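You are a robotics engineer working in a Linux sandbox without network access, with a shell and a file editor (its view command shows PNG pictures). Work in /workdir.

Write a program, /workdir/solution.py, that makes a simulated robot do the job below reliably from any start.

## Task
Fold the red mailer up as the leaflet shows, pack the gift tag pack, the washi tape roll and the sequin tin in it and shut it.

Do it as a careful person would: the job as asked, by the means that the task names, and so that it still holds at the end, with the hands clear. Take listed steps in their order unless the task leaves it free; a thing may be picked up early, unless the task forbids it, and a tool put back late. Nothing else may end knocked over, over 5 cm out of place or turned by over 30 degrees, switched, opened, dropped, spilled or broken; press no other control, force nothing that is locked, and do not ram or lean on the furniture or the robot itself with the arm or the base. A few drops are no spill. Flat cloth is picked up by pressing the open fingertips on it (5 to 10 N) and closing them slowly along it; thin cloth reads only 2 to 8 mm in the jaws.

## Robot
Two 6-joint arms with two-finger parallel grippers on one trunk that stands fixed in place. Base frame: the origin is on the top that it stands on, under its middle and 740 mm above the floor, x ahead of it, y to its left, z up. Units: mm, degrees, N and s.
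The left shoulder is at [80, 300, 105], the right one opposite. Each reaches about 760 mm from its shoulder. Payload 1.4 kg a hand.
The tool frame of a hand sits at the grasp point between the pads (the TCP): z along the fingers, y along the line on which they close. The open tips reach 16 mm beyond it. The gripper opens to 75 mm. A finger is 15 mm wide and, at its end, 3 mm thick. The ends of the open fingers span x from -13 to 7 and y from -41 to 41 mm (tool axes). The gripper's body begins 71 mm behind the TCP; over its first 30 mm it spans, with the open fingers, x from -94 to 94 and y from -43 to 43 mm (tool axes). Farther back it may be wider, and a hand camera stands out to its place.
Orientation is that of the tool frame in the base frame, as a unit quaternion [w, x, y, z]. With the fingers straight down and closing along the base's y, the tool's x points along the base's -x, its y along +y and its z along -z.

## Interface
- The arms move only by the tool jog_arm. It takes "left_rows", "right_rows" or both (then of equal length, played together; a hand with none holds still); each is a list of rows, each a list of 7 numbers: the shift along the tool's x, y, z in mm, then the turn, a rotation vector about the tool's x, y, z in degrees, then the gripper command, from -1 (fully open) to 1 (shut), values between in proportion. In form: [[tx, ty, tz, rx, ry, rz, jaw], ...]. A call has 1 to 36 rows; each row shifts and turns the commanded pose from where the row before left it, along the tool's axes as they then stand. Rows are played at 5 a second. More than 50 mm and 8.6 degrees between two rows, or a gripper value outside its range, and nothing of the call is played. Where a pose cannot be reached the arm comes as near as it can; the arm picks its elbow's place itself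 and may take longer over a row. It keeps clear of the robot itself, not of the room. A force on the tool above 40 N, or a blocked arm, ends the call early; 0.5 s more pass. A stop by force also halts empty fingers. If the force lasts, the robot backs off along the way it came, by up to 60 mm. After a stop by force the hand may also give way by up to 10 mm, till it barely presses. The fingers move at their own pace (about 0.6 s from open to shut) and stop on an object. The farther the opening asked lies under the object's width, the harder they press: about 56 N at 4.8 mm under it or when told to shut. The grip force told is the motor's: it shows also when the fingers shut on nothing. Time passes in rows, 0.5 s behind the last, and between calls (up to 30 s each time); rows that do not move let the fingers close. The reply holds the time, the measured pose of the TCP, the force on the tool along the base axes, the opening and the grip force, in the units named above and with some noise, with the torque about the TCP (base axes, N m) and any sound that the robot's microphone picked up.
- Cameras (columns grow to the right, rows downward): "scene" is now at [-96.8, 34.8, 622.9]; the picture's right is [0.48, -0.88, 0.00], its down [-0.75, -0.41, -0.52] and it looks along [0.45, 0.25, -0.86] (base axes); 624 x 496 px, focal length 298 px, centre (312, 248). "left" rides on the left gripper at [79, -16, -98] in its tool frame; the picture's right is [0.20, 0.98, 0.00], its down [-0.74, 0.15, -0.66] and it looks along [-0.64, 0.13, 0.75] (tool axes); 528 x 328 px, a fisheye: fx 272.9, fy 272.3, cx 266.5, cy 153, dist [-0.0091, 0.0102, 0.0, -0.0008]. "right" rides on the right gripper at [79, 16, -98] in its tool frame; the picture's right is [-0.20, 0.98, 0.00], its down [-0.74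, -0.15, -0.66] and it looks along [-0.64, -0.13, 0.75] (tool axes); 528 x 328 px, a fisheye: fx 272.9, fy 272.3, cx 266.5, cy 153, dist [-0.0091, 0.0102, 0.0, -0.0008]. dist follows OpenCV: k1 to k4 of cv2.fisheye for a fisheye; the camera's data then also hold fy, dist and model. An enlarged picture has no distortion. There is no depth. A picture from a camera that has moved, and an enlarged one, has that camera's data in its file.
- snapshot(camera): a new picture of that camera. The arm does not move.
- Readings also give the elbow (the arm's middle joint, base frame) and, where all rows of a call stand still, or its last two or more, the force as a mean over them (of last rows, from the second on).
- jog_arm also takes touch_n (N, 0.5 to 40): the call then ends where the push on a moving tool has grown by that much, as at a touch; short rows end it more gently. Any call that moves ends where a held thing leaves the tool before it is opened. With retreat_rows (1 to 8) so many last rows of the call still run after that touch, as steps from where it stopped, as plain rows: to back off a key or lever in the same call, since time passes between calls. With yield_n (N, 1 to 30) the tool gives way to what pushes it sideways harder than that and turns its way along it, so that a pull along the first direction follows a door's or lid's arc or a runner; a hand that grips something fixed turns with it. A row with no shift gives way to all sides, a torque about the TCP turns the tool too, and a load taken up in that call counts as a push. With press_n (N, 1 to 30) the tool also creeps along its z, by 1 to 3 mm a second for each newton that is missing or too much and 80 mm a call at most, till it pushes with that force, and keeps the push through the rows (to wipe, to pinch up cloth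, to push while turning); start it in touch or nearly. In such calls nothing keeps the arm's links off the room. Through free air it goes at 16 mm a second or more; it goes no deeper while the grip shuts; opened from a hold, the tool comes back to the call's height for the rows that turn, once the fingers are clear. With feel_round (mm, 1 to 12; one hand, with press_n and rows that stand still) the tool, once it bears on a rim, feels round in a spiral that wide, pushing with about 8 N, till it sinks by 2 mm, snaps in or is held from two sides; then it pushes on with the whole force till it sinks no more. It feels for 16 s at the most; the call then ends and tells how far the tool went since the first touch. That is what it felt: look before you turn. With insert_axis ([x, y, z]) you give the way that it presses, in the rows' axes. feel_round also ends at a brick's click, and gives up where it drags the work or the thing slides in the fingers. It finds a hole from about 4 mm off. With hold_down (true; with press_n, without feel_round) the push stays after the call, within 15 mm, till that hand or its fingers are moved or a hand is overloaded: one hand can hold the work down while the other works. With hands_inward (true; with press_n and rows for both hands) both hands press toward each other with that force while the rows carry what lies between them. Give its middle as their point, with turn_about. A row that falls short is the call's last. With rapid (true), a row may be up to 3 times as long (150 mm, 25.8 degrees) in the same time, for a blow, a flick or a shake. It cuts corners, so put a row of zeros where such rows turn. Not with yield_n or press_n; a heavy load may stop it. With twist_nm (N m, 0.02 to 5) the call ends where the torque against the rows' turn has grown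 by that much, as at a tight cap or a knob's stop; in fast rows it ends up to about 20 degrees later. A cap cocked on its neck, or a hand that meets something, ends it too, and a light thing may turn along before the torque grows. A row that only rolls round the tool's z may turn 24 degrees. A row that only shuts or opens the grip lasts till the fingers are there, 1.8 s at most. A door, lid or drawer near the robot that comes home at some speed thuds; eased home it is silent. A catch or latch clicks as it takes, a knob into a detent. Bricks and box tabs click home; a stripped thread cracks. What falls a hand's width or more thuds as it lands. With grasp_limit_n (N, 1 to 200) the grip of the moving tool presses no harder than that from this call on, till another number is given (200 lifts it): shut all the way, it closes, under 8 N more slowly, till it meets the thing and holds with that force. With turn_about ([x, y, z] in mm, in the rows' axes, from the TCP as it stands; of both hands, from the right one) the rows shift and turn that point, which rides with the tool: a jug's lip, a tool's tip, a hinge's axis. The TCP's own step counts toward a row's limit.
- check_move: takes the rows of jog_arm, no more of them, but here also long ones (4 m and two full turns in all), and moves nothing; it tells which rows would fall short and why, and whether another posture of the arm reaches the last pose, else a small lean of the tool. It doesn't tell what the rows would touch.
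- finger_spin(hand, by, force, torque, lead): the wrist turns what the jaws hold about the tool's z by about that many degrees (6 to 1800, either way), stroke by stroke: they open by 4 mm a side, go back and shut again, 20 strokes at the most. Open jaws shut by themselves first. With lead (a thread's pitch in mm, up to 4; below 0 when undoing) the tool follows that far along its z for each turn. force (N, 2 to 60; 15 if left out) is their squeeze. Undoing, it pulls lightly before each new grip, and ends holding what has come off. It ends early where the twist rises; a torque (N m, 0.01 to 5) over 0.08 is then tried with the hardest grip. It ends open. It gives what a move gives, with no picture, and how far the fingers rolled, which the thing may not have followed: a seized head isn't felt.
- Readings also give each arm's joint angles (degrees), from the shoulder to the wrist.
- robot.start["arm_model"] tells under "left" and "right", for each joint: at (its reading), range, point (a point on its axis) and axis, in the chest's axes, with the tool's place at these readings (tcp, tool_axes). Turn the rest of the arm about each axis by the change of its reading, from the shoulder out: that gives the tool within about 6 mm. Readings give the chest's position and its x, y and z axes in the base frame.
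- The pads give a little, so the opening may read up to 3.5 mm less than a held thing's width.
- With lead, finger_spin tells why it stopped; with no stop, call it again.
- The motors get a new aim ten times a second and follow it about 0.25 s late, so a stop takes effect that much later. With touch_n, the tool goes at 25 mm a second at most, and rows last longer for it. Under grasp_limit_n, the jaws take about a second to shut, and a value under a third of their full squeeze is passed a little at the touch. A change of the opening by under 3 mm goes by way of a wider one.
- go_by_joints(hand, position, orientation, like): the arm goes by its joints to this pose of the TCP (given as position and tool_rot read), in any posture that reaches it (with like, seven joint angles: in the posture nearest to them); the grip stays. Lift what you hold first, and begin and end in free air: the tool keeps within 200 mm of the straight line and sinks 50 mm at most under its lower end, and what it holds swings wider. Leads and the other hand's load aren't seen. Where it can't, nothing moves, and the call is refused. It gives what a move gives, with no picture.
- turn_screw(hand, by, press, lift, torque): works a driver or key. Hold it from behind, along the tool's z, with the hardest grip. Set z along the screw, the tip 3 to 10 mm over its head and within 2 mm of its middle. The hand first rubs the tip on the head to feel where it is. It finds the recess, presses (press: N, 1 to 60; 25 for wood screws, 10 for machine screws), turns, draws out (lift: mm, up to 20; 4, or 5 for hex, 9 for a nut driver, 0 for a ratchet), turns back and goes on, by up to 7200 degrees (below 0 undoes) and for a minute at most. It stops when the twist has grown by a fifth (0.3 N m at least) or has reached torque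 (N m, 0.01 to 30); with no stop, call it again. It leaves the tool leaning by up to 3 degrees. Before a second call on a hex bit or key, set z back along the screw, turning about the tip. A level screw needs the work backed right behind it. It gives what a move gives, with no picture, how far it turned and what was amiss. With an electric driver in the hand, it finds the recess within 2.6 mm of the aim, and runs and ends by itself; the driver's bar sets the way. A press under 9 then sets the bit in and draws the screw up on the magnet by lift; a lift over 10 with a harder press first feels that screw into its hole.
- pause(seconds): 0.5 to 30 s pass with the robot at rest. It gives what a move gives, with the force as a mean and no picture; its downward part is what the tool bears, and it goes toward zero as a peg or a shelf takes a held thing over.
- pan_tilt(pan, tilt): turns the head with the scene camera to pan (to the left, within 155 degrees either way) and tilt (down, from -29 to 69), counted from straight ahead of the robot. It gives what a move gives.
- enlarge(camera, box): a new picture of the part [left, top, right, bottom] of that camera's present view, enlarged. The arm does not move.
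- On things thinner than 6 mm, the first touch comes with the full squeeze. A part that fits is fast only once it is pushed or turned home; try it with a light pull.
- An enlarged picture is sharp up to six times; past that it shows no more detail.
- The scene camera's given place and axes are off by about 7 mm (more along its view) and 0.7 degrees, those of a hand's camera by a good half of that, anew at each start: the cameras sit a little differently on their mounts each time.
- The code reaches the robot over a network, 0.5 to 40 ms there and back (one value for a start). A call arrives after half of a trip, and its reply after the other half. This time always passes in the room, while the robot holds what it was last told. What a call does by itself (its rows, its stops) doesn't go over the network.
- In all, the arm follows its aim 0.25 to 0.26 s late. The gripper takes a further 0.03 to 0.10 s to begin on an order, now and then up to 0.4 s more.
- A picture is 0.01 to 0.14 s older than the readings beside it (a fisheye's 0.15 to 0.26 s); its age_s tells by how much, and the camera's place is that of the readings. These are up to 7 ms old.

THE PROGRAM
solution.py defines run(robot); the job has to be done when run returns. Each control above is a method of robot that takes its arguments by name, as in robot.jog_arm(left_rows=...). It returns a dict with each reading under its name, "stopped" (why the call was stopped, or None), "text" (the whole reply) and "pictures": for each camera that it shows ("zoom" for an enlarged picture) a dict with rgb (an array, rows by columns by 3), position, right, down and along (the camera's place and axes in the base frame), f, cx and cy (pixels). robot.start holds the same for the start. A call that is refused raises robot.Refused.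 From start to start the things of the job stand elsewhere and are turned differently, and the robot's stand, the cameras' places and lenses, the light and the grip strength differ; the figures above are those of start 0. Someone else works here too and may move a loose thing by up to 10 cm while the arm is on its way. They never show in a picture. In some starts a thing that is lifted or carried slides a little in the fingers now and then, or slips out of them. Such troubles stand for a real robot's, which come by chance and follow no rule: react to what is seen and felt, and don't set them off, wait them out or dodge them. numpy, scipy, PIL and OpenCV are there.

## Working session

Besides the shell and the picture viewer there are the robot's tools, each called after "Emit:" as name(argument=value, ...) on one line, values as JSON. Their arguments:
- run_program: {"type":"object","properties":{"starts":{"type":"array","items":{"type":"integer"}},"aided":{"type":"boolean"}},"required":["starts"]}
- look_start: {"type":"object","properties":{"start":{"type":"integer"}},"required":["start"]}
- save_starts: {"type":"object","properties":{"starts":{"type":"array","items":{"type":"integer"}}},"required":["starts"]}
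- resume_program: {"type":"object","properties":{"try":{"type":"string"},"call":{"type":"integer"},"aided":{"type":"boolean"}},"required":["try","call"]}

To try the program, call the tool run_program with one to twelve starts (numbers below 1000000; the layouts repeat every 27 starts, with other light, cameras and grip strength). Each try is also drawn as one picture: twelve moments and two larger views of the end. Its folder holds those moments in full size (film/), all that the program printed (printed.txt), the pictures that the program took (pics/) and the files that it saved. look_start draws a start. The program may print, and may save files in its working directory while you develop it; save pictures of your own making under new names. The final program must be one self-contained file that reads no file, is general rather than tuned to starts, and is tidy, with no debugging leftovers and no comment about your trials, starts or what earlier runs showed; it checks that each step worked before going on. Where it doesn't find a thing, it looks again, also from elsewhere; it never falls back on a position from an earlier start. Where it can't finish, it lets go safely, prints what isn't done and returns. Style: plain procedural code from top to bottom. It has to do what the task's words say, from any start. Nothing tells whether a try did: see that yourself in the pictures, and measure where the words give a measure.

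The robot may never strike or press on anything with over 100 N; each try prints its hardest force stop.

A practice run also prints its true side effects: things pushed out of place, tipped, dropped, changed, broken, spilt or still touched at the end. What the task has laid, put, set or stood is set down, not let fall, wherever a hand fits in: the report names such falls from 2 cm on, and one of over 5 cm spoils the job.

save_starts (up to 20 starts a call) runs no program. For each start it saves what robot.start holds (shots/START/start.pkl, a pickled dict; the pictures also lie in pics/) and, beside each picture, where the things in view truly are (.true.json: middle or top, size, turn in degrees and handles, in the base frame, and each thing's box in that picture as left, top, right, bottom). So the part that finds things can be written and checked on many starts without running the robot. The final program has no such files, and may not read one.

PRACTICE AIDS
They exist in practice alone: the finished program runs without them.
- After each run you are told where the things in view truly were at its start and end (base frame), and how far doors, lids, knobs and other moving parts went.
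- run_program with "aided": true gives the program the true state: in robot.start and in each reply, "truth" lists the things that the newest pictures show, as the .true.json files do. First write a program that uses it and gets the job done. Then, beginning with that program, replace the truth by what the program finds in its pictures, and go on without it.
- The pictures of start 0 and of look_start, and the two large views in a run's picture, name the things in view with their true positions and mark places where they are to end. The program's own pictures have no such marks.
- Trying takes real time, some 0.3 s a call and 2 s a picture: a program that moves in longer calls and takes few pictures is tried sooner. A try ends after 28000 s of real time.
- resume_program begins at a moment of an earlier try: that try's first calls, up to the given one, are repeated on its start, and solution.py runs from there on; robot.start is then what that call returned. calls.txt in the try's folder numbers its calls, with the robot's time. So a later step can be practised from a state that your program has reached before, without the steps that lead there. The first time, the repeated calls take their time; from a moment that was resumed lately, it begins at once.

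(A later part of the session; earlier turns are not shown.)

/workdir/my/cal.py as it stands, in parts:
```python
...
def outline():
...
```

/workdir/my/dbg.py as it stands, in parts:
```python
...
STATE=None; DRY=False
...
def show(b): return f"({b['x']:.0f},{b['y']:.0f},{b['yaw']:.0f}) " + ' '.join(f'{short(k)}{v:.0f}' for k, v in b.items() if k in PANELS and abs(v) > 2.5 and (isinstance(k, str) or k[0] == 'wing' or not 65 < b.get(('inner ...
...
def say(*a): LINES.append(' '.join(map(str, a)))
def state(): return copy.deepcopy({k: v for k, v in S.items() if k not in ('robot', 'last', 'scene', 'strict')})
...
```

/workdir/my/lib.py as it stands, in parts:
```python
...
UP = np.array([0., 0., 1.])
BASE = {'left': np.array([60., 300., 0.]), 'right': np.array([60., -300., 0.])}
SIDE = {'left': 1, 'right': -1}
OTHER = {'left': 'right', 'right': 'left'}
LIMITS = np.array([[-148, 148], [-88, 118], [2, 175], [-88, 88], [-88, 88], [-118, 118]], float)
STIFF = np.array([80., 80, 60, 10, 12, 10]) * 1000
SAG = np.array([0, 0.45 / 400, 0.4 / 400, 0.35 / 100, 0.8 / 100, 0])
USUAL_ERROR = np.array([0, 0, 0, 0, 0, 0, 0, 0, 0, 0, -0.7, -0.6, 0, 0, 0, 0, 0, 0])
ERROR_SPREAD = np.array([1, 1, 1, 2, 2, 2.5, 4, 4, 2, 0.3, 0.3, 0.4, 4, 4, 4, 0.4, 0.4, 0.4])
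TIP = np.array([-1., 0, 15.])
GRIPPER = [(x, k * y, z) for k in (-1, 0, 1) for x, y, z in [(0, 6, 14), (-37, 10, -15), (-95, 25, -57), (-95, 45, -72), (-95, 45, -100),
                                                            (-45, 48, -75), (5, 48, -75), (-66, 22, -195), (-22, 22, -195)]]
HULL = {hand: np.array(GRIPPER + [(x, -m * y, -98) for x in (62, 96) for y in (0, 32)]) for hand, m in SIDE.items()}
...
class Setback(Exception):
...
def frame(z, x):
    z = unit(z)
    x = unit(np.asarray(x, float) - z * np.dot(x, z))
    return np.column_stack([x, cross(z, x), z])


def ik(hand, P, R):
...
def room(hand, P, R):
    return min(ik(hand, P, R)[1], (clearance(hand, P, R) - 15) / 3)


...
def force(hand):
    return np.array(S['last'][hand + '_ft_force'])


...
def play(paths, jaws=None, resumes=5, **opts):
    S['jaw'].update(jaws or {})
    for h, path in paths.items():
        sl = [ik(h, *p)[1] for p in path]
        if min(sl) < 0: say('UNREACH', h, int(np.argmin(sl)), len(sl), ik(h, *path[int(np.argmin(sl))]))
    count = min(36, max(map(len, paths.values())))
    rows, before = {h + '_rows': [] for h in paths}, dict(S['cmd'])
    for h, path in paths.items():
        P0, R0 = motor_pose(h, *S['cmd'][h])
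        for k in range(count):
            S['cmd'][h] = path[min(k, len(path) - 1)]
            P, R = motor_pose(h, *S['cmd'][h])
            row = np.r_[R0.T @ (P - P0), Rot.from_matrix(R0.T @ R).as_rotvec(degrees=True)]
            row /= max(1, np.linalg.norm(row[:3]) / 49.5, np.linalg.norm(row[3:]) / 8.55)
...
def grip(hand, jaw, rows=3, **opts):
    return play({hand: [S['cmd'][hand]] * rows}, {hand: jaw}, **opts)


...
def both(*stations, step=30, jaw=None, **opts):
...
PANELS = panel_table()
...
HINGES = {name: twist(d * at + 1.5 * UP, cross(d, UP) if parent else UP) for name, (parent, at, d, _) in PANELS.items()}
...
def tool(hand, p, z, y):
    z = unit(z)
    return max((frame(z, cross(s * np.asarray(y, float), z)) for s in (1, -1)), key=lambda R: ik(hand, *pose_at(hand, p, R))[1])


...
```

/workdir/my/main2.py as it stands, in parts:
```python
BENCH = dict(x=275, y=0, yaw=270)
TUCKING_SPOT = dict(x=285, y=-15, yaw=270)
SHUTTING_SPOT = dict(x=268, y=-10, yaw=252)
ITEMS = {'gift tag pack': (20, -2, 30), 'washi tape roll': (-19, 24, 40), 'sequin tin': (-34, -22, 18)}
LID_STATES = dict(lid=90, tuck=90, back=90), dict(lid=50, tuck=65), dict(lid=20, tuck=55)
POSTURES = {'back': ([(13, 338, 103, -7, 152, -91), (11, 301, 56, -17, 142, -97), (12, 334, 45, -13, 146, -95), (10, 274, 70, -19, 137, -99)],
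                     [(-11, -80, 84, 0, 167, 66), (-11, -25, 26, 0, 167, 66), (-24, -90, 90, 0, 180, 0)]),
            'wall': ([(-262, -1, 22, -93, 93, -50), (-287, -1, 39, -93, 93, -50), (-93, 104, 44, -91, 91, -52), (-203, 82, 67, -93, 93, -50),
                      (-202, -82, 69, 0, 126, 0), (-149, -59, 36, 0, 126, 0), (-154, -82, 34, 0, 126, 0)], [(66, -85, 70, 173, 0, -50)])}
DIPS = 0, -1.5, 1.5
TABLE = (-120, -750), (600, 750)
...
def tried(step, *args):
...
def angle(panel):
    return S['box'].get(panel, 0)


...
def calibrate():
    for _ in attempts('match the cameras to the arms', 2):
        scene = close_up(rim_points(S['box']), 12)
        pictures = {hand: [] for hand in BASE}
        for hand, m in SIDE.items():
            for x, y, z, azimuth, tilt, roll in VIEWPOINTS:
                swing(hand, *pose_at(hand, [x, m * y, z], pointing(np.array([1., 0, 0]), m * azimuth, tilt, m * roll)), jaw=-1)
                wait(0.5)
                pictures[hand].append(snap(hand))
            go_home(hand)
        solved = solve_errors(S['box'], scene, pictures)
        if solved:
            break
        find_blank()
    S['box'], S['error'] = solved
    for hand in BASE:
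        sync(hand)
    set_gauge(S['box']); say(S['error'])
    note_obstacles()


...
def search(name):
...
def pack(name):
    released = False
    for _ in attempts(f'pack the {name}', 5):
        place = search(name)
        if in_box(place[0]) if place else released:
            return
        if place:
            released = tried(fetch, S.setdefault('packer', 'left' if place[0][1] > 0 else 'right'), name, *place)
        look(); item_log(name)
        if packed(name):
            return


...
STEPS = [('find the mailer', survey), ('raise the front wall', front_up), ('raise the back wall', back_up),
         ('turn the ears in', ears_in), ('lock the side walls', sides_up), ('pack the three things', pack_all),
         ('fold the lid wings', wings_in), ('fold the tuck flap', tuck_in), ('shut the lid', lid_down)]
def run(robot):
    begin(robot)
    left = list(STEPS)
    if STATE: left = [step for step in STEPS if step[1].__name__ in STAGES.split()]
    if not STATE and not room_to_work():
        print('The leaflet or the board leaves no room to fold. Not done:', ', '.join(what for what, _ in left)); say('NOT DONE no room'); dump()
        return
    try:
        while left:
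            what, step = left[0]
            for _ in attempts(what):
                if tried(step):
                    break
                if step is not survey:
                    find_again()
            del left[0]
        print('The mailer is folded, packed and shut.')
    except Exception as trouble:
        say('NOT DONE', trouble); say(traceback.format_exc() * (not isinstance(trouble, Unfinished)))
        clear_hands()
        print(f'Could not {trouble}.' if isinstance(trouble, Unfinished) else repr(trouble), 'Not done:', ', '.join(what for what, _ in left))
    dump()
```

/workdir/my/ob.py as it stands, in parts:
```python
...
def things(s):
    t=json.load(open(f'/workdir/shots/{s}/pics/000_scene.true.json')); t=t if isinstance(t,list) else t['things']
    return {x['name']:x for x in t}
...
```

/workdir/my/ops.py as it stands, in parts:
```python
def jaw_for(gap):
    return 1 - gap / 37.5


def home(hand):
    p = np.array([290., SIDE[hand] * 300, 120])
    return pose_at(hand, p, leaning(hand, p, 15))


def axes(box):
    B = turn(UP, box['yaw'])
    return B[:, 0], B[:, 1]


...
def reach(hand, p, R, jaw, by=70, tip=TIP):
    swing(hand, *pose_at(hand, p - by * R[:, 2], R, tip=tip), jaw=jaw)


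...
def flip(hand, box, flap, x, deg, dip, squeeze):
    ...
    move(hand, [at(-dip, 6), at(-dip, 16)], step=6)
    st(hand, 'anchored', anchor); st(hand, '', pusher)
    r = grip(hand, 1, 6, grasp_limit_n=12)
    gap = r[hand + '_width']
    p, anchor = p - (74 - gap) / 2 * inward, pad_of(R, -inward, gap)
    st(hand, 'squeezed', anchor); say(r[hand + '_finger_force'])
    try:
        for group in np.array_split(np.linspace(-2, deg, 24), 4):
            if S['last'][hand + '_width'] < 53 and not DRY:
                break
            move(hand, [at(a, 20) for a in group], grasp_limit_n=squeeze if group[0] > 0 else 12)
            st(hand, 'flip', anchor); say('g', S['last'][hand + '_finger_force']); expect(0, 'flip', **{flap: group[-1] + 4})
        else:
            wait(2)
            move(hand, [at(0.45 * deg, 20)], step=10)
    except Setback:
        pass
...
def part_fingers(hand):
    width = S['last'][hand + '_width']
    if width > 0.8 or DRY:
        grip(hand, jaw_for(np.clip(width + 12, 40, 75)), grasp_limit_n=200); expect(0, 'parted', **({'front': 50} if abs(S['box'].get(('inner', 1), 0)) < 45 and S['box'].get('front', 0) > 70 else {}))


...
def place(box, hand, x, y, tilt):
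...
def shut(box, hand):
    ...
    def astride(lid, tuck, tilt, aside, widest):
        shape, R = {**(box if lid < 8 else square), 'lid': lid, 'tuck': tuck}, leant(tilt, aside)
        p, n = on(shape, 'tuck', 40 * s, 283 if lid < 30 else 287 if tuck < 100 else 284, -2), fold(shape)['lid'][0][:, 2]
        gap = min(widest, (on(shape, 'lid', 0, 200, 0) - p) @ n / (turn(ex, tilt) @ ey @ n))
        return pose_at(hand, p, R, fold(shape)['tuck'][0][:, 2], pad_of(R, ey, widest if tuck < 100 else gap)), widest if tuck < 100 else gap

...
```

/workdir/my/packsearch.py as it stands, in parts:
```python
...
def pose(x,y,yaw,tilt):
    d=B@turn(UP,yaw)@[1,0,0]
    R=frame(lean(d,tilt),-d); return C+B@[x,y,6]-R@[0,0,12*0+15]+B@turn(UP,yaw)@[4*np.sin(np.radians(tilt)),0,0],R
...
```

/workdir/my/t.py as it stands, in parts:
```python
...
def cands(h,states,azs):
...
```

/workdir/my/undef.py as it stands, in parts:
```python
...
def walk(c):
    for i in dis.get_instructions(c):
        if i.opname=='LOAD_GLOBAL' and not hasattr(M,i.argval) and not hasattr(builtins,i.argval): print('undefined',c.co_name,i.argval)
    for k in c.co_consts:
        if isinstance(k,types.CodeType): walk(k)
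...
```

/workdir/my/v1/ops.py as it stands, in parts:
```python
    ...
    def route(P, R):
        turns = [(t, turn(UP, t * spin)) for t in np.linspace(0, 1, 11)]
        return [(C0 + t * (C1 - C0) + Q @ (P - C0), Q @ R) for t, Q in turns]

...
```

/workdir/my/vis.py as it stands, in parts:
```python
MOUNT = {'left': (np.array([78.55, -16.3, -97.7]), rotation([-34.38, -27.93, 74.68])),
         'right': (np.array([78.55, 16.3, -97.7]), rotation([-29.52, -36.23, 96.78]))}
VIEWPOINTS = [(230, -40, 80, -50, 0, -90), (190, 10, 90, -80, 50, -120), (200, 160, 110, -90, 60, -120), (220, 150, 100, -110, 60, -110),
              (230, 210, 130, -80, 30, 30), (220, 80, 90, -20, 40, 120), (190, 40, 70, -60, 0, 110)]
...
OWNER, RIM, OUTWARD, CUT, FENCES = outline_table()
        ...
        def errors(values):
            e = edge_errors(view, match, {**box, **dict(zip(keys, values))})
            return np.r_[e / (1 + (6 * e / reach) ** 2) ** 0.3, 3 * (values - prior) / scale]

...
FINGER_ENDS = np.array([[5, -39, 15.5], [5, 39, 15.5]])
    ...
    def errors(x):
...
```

```bash
cd /workdir && cat > my/docs.txt <<'E'
## The robot
UP:
BASE: Where each arm stands, and the sign of y on its side.
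SIDE:
OTHER:
LIMITS: Per joint: range (degrees), stiffness (N mm per radian), and sag under the hand's weight (degrees per mm of lever).
STIFF:
SAG:
USUAL_ERROR: An arm's errors, as expected before calibration: six joint offsets, shift, tilt and scale of the arm, then shift and turn of its camera.
ERROR_SPREAD:
TIP: In the tool frame: the closed fingertips, the front corners of the open ones, and points on the hull of the hand.
FINGER_ENDS:
GRIPPER:
HULL:
S: What the program knows: the last reply, commanded poses, calibration, the mailer's state, holds and things seen.
Setback: A step went wrong in a way that can be tried again.
Unfinished: A step failed as often as it may be tried.
## Geometry
unit: The vector scaled to length one.
rotation: The matrix of a rotation vector given in degrees.
turn: The matrix of a turn about an axis.
cross: The cross product of two single vectors.
frame: The axes with this z, and x as near to the given one as can be.
lean: The direction that leans from straight down towards d.
pointing: Tool axes that lean along a level direction turned by azimuth, and are rolled about the fingers.
blend: The rotation at fraction t of the way from R0 to R1.
between: The pose at fraction t of the way from a to b.
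dense: The path through the poses, cut into steps of at most so many mm and degrees.
## Arm model
ik: The joint angles for a tool pose, and the degrees left to the nearest limit (negative when out of reach).
chain: The tool's position and axes at these joint angles, and each joint's place and axis.
fk: The tool pose at these joint angles.
clearance: The gap between the hand and its own upper arm or base.
room: A margin for reach and self-contact together; below zero the pose is to be avoided.
obstacle_gap: How far the nearest of the points stays from the leaflet and the board.
leeway: The margin of room(), also counting the leaflet, the board, the camera pole and the other arm.
spaced: The pose, moved outward if the hand would come too near its own arm.
torques: The joint torques from a force at a point of the tool.
sagged: The joint angles after the hand's weight has bent the arm.
corrected: The tool pose at these joint angles, given the arm's errors.
true_pose: Where the tool really is when the motors read this pose.
motor_pose: What the motors must read for the tool to be at this pose.
pose_at: The pose that puts a fingertip at p; with F, the pose beyond it at which the soft arm pushes with that force.
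leaning: Tool axes for p that lean away from the arm's base.
tool: Tool axes with the fingers along z and closing along y, whichever way round is easier to reach at p.
pad_of: The tip of the finger whose pad faces this way when the jaws are open by gap.
home: The resting pose, out of the head camera's view of the work.
nearest_first: Both hands, the one nearer to p first.
## Readings and moves
note: Keep a reply, and count the clicks heard.
wait: Let time pass.
reading: The tool pose as the motors read it.
measured: The tool pose after calibration.
tip_of: Where a fingertip is.
sync: Take the measured pose as the commanded one.
begin: Set up the state from the start's readings.
jaw_for: The gripper command for an opening.
pinching: Whether there is card between the shut fingers.
holding: The opening, if one of the things is in the fingers; a Setback if not.
play: Play a path for one or both hands. Goes on after a stop that does no harm; any other is a Setback.
move: Move one hand through the poses.
both: Move both hands in step through stations, each a function from hand to pose.
shift: Move a hand by d without turning it.
back_off: Draw a hand back along its fingers.
grip: Open or shut the fingers where they are.
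joint_path: A path through free air that turns the joints evenly.
swing: Go to a pose through free air.
reach: Go to the pose that lies so far back from p along the fingers.
settle: Make up for the distance by which friction leaves the hand short of its command.
settle_both: The same for both hands at once.
land: Lower a fingertip until it rests on what lies at p; returns that point as felt.
press: Press the fingertips down on p and keep the push.
unpress: End that push and rise.
unload: Take the push off a hand.
set_down: Lower a thing that is still in the fingers until it touches.
part_fingers: Open the fingers if they hold anything.
leave: Rise clear of the mailer and go home round its side.
let_go: End a hold and go home.
go_home: Send these hands home, or both.
clear_hands: Let go safely with both hands, the one that steadies the mailer last.
## The mailer
## > Its state is a dict of x, y, yaw and an angle for each panel (0 flat, 90 folded). Its own frame lies in the middle of the floor, with y towards the lid. Panels that come in pairs are named (name, sign of x).
panel_table: For each panel: its parent, its crease's distance from the middle, its outward direction and its outline when flat.
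twist: The generator of turns about an axis through a point.
outline_table: Points round all panels (panel, place, outward normal, whether the edge is cut), and each outline as half-planes.
PANELS:
HINGES:
OWNER:
fold: Axes and origin of every panel in the base frame. The state's values may be arrays.
frames: The same as two arrays.
on: Where a point of the flat blank is once its panel is folded.
inside: A point of the mailer's frame in the base frame.
axes: The mailer's x and y axes.
rim_points: The outline points in the base frame.
pose_of: The place and yaw of a state.
pivoted: The pose after the blank has turned about its front crease.
near_end: The distance x along the walls, signed towards this hand.
flap_edge: A point on the free edge of a flat flap, and the direction from there to its crease.
wing_spot: A point on this hand's lid wing, r from the crease, with the wing at this angle.
over_crease: A point r beyond the back crease, with back wall and lid at this angle.
angle: A panel's angle as last seen.
lies_at: Whether the mailer was last seen near this pose.
in_box: Whether p lies between the walls.
## Pictures
MOUNT: Where each hand's camera sits in the tool frame.
mounted: The pose of a hand's camera.
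shifted: The pose of the head camera, given its error.
project: The pixels at which points show.
sampled: The values of an image at the pixels where points show.
arm_cover: The pixels that the pole and these arms may hide.
prepare: A picture with its camera's pose, its redness, and a vote per pixel: red, not red or hidden.
snap: A new picture.
head: Turn the head and take a picture.
close_up: An enlarged picture of the part of the scene that holds the points.
## Finding the mailer
first_hit: For each panel, at which fraction of the way from the eye to each point it is met (inf if never).
visible_rim: The outline points that should show as edges, with their pixels and normals.
edge_profile: How sharply the red ends, along each normal.
match_edges: The edge found within reach pixels of each visible outline point.
edge_errors: The pixels between matched edges and a state's outline.
locate_blank: Score and pose of the flat blank, searched for over the whole table.
fit_edges: Fit the values named in spread to the edges; returns the state and how well its edges match.
silhouettes: The masks of many states at once.
fit_region: Fit the values named in spread to the red region by random search.
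best_fit: The best of the fits that begin at the priors.
misfit: The area near the outline, in square mm, over which picture and state disagree.
## Calibration
VIEWPOINTS: The left hand's views of the flat blank (x, y, z, azimuth, tilt, roll); the right hand's are mirrored.
fit_camera: The blank's edges as matched in one picture, or None if too few are found.
finger_ends: The pixels of the open fingertips in a hand's pictures.
solve_errors: The blank's pose and the errors of cameras and arms that fit all pictures; None if too few pictures match.
## Finding the things, the leaflet and the board
top_face: A drawing of a thing from above, and its mask.
tints: Brightness and two colour differences, on a log scale.
match_item: The best match of a drawing in a top view of the rectangle from low to high.
locate_item: Score, place and yaw of a thing within a rectangle; the yaw of a round one is None.
on_board: Whether the green board shows round p.
items_around: The things still to pack that a hand's picture shows near p.
locate_leaflet: Foot and axes of the standing leaflet, found by its grid of red drawings, or None.
locate_board: Middle, axes and half size of the green board, or None.
## Moves on the blank
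slide: Drag the flat blank towards the goal under a fingertip.
shove: Turn the flat blank by pushing sideways on its tuck flap.
flip_grasp: The margin and the tool axes of the best posture for flip().
flip: Raise a flat flap: one finger pins its crease, the other draws its edge up as the jaws close and the hand tips.
pinch_front: Grip the half-raised front wall from above and stand it up.
carried: The hand's poses as it goes with the mailer along a route.
carry_grasp: The grip on the front wall that gets farthest along the route: (merit, hand, axes, part of the route).
carry: Move the blank along a route by its front wall.
pin_floor: Hold the floor down with the closed fingers.
facing_crease: Tool axes that point at the back crease from beyond the lid.
lift_lid: Take the raised tuck flap and swing lid and back wall up, so that a finger fits under them.
crease_back: Push the back wall well past upright, so that it springs back to stand.
## Moves on the walls
hold_wall: Grip the front wall from the side, bring the blank to the goal and hold it down there.
upright_front: Set the held front wall square.
fold_ear: Sweep an ear well past square, so that it springs back to square.
square_back: Push the back wall upright for a while.
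sideways: Tool axes for work on this hand's side wall.
roll_side: Get under a flat side flap, raise it and roll it over the ears, ending with the jaws astride.
catch_side: Stand up a side wall that has sprung half open, ending with the jaws astride.
comb_side: Lower the closing jaws over the side wall, which turns its inner leaf down.
lock_side: Pinch the double wall and drag it down until its tabs click into the floor.
## Moves for packing
finger_room: The gap between another thing and the open fingers at this grasp.
grasp_for: Tool axes for taking a thing at p, clear of the other things and of the mailer.
swing_wide: Go to a pose by the way that keeps best clear of the mailer.
hover: Stand over a thing and look, until it is seen where it is expected; returns place, tool axes and yaw.
pick: Grip a thing and lift it.
placing: The hand's pose for a point in the mailer, leaning away from the open lid.
place: Carry the held thing over the side wall and set it down on the floor.
set_aside: Put a thing that is in the way on a free spot of the table.
nudge: Push the pack against the side wall to make room for the round things.
withdraw: Lift the hand out of the mailer and move it aside.
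## Moves on the lid
hold_box: Grip the front wall of the erected mailer and bring it to the goal.
bring: Move the held mailer to the goal.
bend_wings: Pinch both lid wings and bend them in, one after the other.
crease_wings: Press both wings nearly flat on the lid, so that they spring back to square.
fold_tuck: Pinch the tuck flap and bend it past square.
back_stop: Set the closed fingers behind the back wall, so that the mailer cannot slide away.
shut: Lower the lid with one finger on it and the other curling the tuck flap in behind the front wall, then press it in.
press_home: Square the front wall and press the lid fully down.
## Choosing where to work
BENCH: Where the mailer is worked on, with its front wall towards the robot.
TUCKING_SPOT:
SHUTTING_SPOT:
POSTURES: Poses (place, rotation vector) in the mailer's frame that the working hand and the holding hand must reach.
ease_at: The least margin of a task's postures with the mailer at this pose.
crowding: A cost for how near the mailer comes to the leaflet, the board and the robot.
roomy: The pose near the wanted one with room for the mailer and the hands, and its cost.
route_to: A smooth route of poses from the mailer to the goal, round the obstacles.
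front_flipper: The best way to flip the front wall: (margin, hand, place along the wall).
flipping_ease: The margin for flipping the front wall with the blank at this pose.
sideways_spot: Where the blank can lie crosswise, with its front wall towards this hand.
best_carry: The best grip for carrying the blank to the goal, with this hand preferred.
## Trying and looking
LID_STATES: The lid shut, half shut and open.
attempts: Count the tries at a step; raises Unfinished when the loop runs out.
until: Count the tries at a step until it is seen to be done; raises Unfinished if it never is.
tried: Whether a step ran through. After a Setback the hands are cleared.
look: Update the mailer's state from a new picture. The outcomes are the changes that the last step may have made.
find_again: Search for the mailer round its last place, from more than one head direction.
look_across: Look at the lid from the side with a hand's camera; returns the degrees by which it stands open.
lid_opening: The degrees by which the lid stands open, from the head's view and a hand's.
note_obstacles: Look for the leaflet and the board.
spot_items: Note every thing still to pack that a picture shows.
room_to_work: Take stock of the table; whether the blank can be turned round on it.
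## Step 1: find the blank and calibrate on it
find_blank: Find the flat blank, turning the head as needed.
centre_blank: Slide the blank to where both hands can see and reach it.
calibrate: Look at the blank from many sides with both hands, and solve for the errors of arms and cameras.
survey: Bring the blank to the middle and match the cameras to the arms.
## Step 2: front and back walls
DIPS: Changes to the hand's tilt from one try at a flip to the next.
make_room: Turn or slide the blank so that a hand can get at its front wall.
raise_front: Flip the front wall until it stands far enough to be gripped.
turn_blank: Carry the blank by its front wall until it lies at the goal.
bend_back: Crease the back wall while the other hand pins the floor.
raise_back: Raise the tuck flap as a handle, then the back wall, until it stands.
front_up: Raise the front wall and lay the blank crosswise.
back_up: Raise the back wall and turn the blank to face the robot.
## Step 3: ears and side walls
steady_front: Hold the front wall with this hand, unless it does already.
turn_in_ear: Fold an ear until it is seen to stand square.
ears_in: Fold all four ears, each pair while the other hand holds the front wall.
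build_side: Raise, roll and lock one side wall.
erect_side: Work on a side wall until it is seen to stand with the hands off.
sides_up: Lock both side walls.
## Step 4: packing
ITEMS: Where each thing goes in the mailer (x towards the packing hand, y), and the hand's tilt.
TABLE: The corners of the area that is searched for the things.
search: Place and yaw of a thing, looked for with the head and then with the hands; None if it is nowhere in sight.
seen_in_box: Whether a picture shows the thing between the walls.
packed: Whether the head, or else a hand held above, sees the thing in the mailer.
fetch: Move neighbours out of the fingers' way, take the thing and put it in its place.
pack: Fetch a thing until it is in the mailer, finding it anew if it was moved or slipped.
pack_all: Pack the three things.
## Step 5: the lid
recentre: Bring the mailer back to the bench if it has wandered.
wings_in: Fold the lid wings until both are seen to stand square.
bend_tuck: Fold the tuck flap while the other hand holds the mailer, and leave it where the lid is shut.
tuck_in: Fold the tuck flap until it is seen to stay bent.
close_lid: Shut the lid against the other hand and press it home.
lid_down: Work on the lid until it is seen to be shut with the hands off.
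## The job
STEPS:
run: Fold, pack and shut the mailer; if that cannot be done, let go and tell what is left.
E
cat > my/tidy.py <<'E'
import ast, re, sys, textwrap, io, tokenize, builtins
W = 120
DEBUG = {'st','expect','say','keep','mark','looked','item_log','set_gauge','dump','tips'}
src = '\n'.join(open(f'/workdir/my/{f}.py').read() for f in ('lib','vis','ops','main2'))
def cut(a, b='', need=True):
    global src
    assert a in src or not need, a
    src = src.replace(a, b)
cut('''    for h, path in paths.items():
        sl = [ik(h, *p)[1] for p in path]
        if min(sl) < 0: say('UNREACH', h, int(np.argmin(sl)), len(sl), ik(h, *path[int(np.argmin(sl))]))
''')
cut("    if STATE: left = [step for step in STEPS if step[1].__name__ in STAGES.split()]\n")
cut("not STATE and ")
cut("grip(hand, jaw_for(np.clip(width + 12, 40, 75)), grasp_limit_n=200); expect", "grip(hand, jaw_for(np.clip(width + 12, 40, 75)), grasp_limit_n=200); expect")
for a in (' or DRY', ' and not DRY', 'DRY or '): cut(a)
for a, b in eval(open('/workdir/my/cuts.txt').read()): cut(a, b)
lines = src.split('\n')
spans = []
for n in ast.walk(ast.parse(src)):
    if isinstance(n, ast.Expr) and isinstance(n.value, ast.Call) and getattr(n.value.func, 'id', '') in DEBUG or isinstance(n, ast.Assign) and getattr(n.targets[0], 'id', '') in DEBUG:
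        assert n.lineno == n.end_lineno
        spans.append((n.lineno - 1, n.col_offset, n.end_col_offset))
for i, a, b in sorted(spans, reverse=True):
    l = lines[i]
    head, tail = l[:a], l[b:]
    l = head + tail[2:] if tail.startswith('; ') else (head[:-2] if head.endswith('; ') else head) + tail
    lines[i] = l if l.strip() else None
src = '\n'.join(l for l in lines if l is not None)
tree = ast.parse(src); lines = src.split('\n')
blocks, imports = {}, []
for n in tree.body:
    text = '\n'.join(lines[n.lineno - 1:n.end_lineno])
    if isinstance(n, (ast.Import, ast.ImportFrom)): imports.append(text); continue
    name = n.name if hasattr(n, 'name') else re.match(r'\w+', text)[0]
    assert name not in blocks, name
    blocks[name] = (n, text)

def wrap_statement(stmt):
    indent = re.match(' *', stmt)[0]
    toks = [t for t in tokenize.generate_tokens(io.StringIO(stmt.strip() + '\n').readline)]
    text = stmt.strip(); cands = []; stack = []; fs = 0; lam = []; prev = None
    for t in toks:
        s, c = t.string, t.start[1]
        if t.type == tokenize.FSTRING_START: fs += 1
        if t.type == tokenize.FSTRING_END: fs -= 1
        if fs or t.start[0] > 1: prev = t; continue
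        if t.type == tokenize.OP and s in '([{': stack.append(c)
        elif t.type == tokenize.OP and s in ')]}': stack.pop()
        elif s == 'lambda': lam.append(len(stack))
        elif s == ':' and lam and lam[-1] == len(stack): lam.pop()
        elif stack and not (lam and lam[-1] == len(stack)):
            infor = re.search(r'\bfor [\w, ()]*$', text[:c]) and ' in ' not in text[text[:c].rfind('for '):c]
            if s == ',' and not infor and text[c + 1:c + 2] == ' ': cands.append((c + 2, tuple(stack), 0))
            elif t.type == tokenize.NAME and s in ('for', 'if', 'else', 'and', 'or'): cands.append((c, tuple(stack), -2 if s == 'for' else 1))
            elif t.type == tokenize.OP and s in ('+', '-', '&', '|', '/', '@', '*') and text[c - 1] == ' ' and text[c + 1] == ' ': cands.append((c, tuple(stack), 8 if s in '+-&|' else 16))
        prev = t
    from functools import lru_cache
    best = [None]
    def go(start, ind, cols, out, cost):
        if best[0] and cost >= best[0][0]: return
        if ind + len(text) - start <= W:
            best[0] = (cost + (3 if len(text) - start < 14 else 0), out + [' ' * ind + text[start:]]); return
        if len(out) > 5: return
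        for c, st, pen in reversed(cands):
            if c <= start or ind + c - start > W + 1: continue
            cols2 = {**cols, **{k: ind + k - start for k in st if k >= start}}
            go(c, cols2[st[-1]] + 1, cols2, out + [' ' * ind + text[start:c].rstrip()], cost + 12 + 7 * len(st) + pen + (W - ind - c + start) / 25)
    go(0, len(indent), {}, [], 0)
    return best[0] and best[0][1]

def reflow(text):
    out = []; L = text.split('\n'); i = 0
    while i < len(L):
        j = i; stmt = L[i]
        depth = lambda s: sum(map(s.count, '([{')) - sum(map(s.count, ')]}'))
        clean = lambda s: re.sub(r"'[^']*'", '', s)
        while depth(clean(stmt)) > 0: j += 1; stmt += ' ' + L[j].strip()
        if max(map(len, L[i:j + 1])) <= W: out += L[i:j + 1]
        else:
            m = re.match(r'( *)(\w+) = lambda ?([^:]*): (.*)', stmt)
            if m:
                body = m[1] + '    return ' + m[4]
                if out and out[-1].strip() and not out[-1].rstrip().endswith(':'): out.append('')
                out.append(f'{m[1]}def {m[2]}({m[3]}):'); stmt = body
            w = wrap_statement(stmt)
            if not w or max(len(l) - len(l.lstrip()) for l in w) > 72:
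                m2 = re.match(r'( *(?:return|[\w, \[\]\']+ [-+/]?=) )(.*)', stmt)
                w2 = m2 and wrap_statement(f'{m2[1]}({m2[2]})')
                if w2 and (not w or max(len(l) - len(l.lstrip()) for l in w2) < max(len(l) - len(l.lstrip()) for l in w)): w = w2
            if not w: print('TOO LONG', stmt); w = [stmt]
            out += w
            if m and L[j + 1].strip(): out.append('')
        i = j + 1
    return '\n'.join(out)

HEAD = '''"""Fold a red mailer from its flat blank, pack three things in it and shut it.

The flat blank serves as the target on which arms and cameras are calibrated. From then on a model of its
panels is fitted to a picture after every step, which tells whether the step worked and where the next one
has to act. Card springs back, so each crease is bent past its final angle and held there for a moment.
Units: mm, degrees, N and s. A pose is a pair of a position P and a matrix of axes R, in the base frame.
"""
import re
from contextlib import suppress
from itertools import product, takewhile

import cv2
import numpy as np
from scipy.ndimage import map_coordinates
from scipy.optimize import least_squares
from scipy.spatial.distance import cdist
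from scipy.spatial.transform import Rotation as Rot
'''
assert all(i in HEAD for i in imports)
out = HEAD; last = 'def'
comment = lambda t: '\n'.join(textwrap.wrap(t, W, initial_indent='# ', subsequent_indent='# '))
for l in open('/workdir/my/docs.txt').read().strip().split('\n'):
    if l.startswith('## > '): out += comment(l[5:]) + '\n'; continue
    if l.startswith('## '): out += '\n\n# ' + ('---- ' + l[3:] + ' ').ljust(W - 2, '-') + '\n'; last = 'head'; continue
    name, doc = l.split(':', 1); doc = doc.strip()
    n, text = blocks.pop(name); text = reflow(text)
    if hasattr(n, 'name'):
        first, *rest = text.split('\n')
        d = f'    """{doc}"""'
        if len(d) > W: d = '\n'.join(textwrap.wrap('"""' + doc, W, initial_indent='    ', subsequent_indent='    ')) + '\n    """'
        if rest == ['    pass']: rest = []
        if rest and rest[0].lstrip().startswith('def '): rest = [''] + rest
        out += '\n' * (1 if last == 'head' else 2) + '\n'.join([first, d, *rest]) + '\n'; last = 'def'
    else:
        out += '\n' * dict(head=1, const=bool(doc), **{'def': 2})[last] + (comment(doc) + '\n' if doc else '') + text + '\n'; last = 'const'
print('dropped:', list(blocks))
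open('/workdir/final.py', 'w').write(out)
t = ast.parse(out)
names = [n.id for n in ast.walk(t) if isinstance(n, ast.Name) and isinstance(n.ctx, ast.Load)]
for n in t.body:
    if hasattr(n, 'name') and n.name not in names and n.name != 'run': print('unused', n.name)
    if isinstance(n, ast.FunctionDef):
        loads = {m.id for m in ast.walk(n) if isinstance(m, ast.Name) and isinstance(m.ctx, ast.Load)}
        stores = {m.id for m in ast.walk(n) if isinstance(m, ast.Name) and isinstance(m.ctx, ast.Store)} | {a.arg for m in ast.walk(n) if isinstance(m, ast.arguments) for a in m.args} | {m.name for m in ast.walk(n) if isinstance(m, ast.ExceptHandler) and m.name}
        if stores - loads - {'_'}: print('unused local', n.name, stores - loads - {'_'})
import dis, types
G = {}; exec(compile(out, 'f', 'exec'), G)
def walk(c):
    for i in dis.get_instructions(c):
        if i.opname == 'LOAD_GLOBAL' and i.argval not in G and not hasattr(builtins, i.argval): print('undefined', c.co_name, i.argval)
    for k in c.co_consts:
        if isinstance(k, types.CodeType): walk(k)
walk(compile(out, 's', 'exec'))
for i, l in enumerate(out.split('\n')):
    if len(l) > W or '; ' in re.sub(r"'[^']*'|\"\"\".*|#.*", '', l) and not l.strip()[0].isalpha() is False and '=' in l and ';' in l and '"""' not in l and not l.startswith('#'): print('check', i + 1, l)
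print(out.count('\n'), 'lines')
E
echo "[]" > my/cuts.txt; python3 my/tidy.py
```

```text
TOO LONG         table.update({('front ear', s): ('front', 95, (s, 0), side(ear, -1)), ('back ear', s): ('back', 95, (s, 0), side(ear)), ('wing', s): ('lid', 87, (s, 0), side([(87, 127), (105, 133), (125, 152), (141, 177), (141, 219), (87, 239)])), ('outer', s): ('floor', 98.3, (s, 0), side([(98.3, -61.5), (163.3, -61.5), (163.3, 61.5), (98.3, 61.5)])), ('top', s): (('outer', s), 163.3, (s, 0), side([(163.3, -58), (170.1, -58), (170.1, 58), (163.3, 58)])), ('inner', s): (('top', s), 170.1, (s, 0), side([(170.1, -58), (231, -55.5), (231, 55.5), (170.1, 58)]))})
dropped: ['force']
unused local visible_rim {'cut_shows', 'clear', 'in_front', 'framed', 't'}
unused local flip {'ease'}
unused local fold_tuck {'ey'}
unused local back_stop {'ey'}
unused local roomy {'box'}
unused local tried {'setback'}
unused local find_blank {'quality'}
undefined visible_rim keep
undefined visible_rim keep
undefined visible_rim keep
undefined visible_rim keep
check 559         table.update({('front ear', s): ('front', 95, (s, 0), side(ear, -1)), ('back ear', s): ('back', 95, (s, 0), side(ear)), ('wing', s): ('lid', 87, (s, 0), side([(87, 127), (105, 133), (125, 152), (141, 177), (141, 219), (87, 239)])), ('outer', s): ('floor', 98.3, (s, 0), side([(98.3, -61.5), (163.3, -61.5), (163.3, 61.5), (98.3, 61.5)])), ('top', s): (('outer', s), 163.3, (s, 0), side([(163.3, -58), (170.1, -58), (170.1, 58), (163.3, 58)])), ('inner', s): (('top', s), 170.1, (s, 0), side([(170.1, -58), (231, -55.5), (231, 55.5), (170.1, 58)]))})
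2354 lines
```

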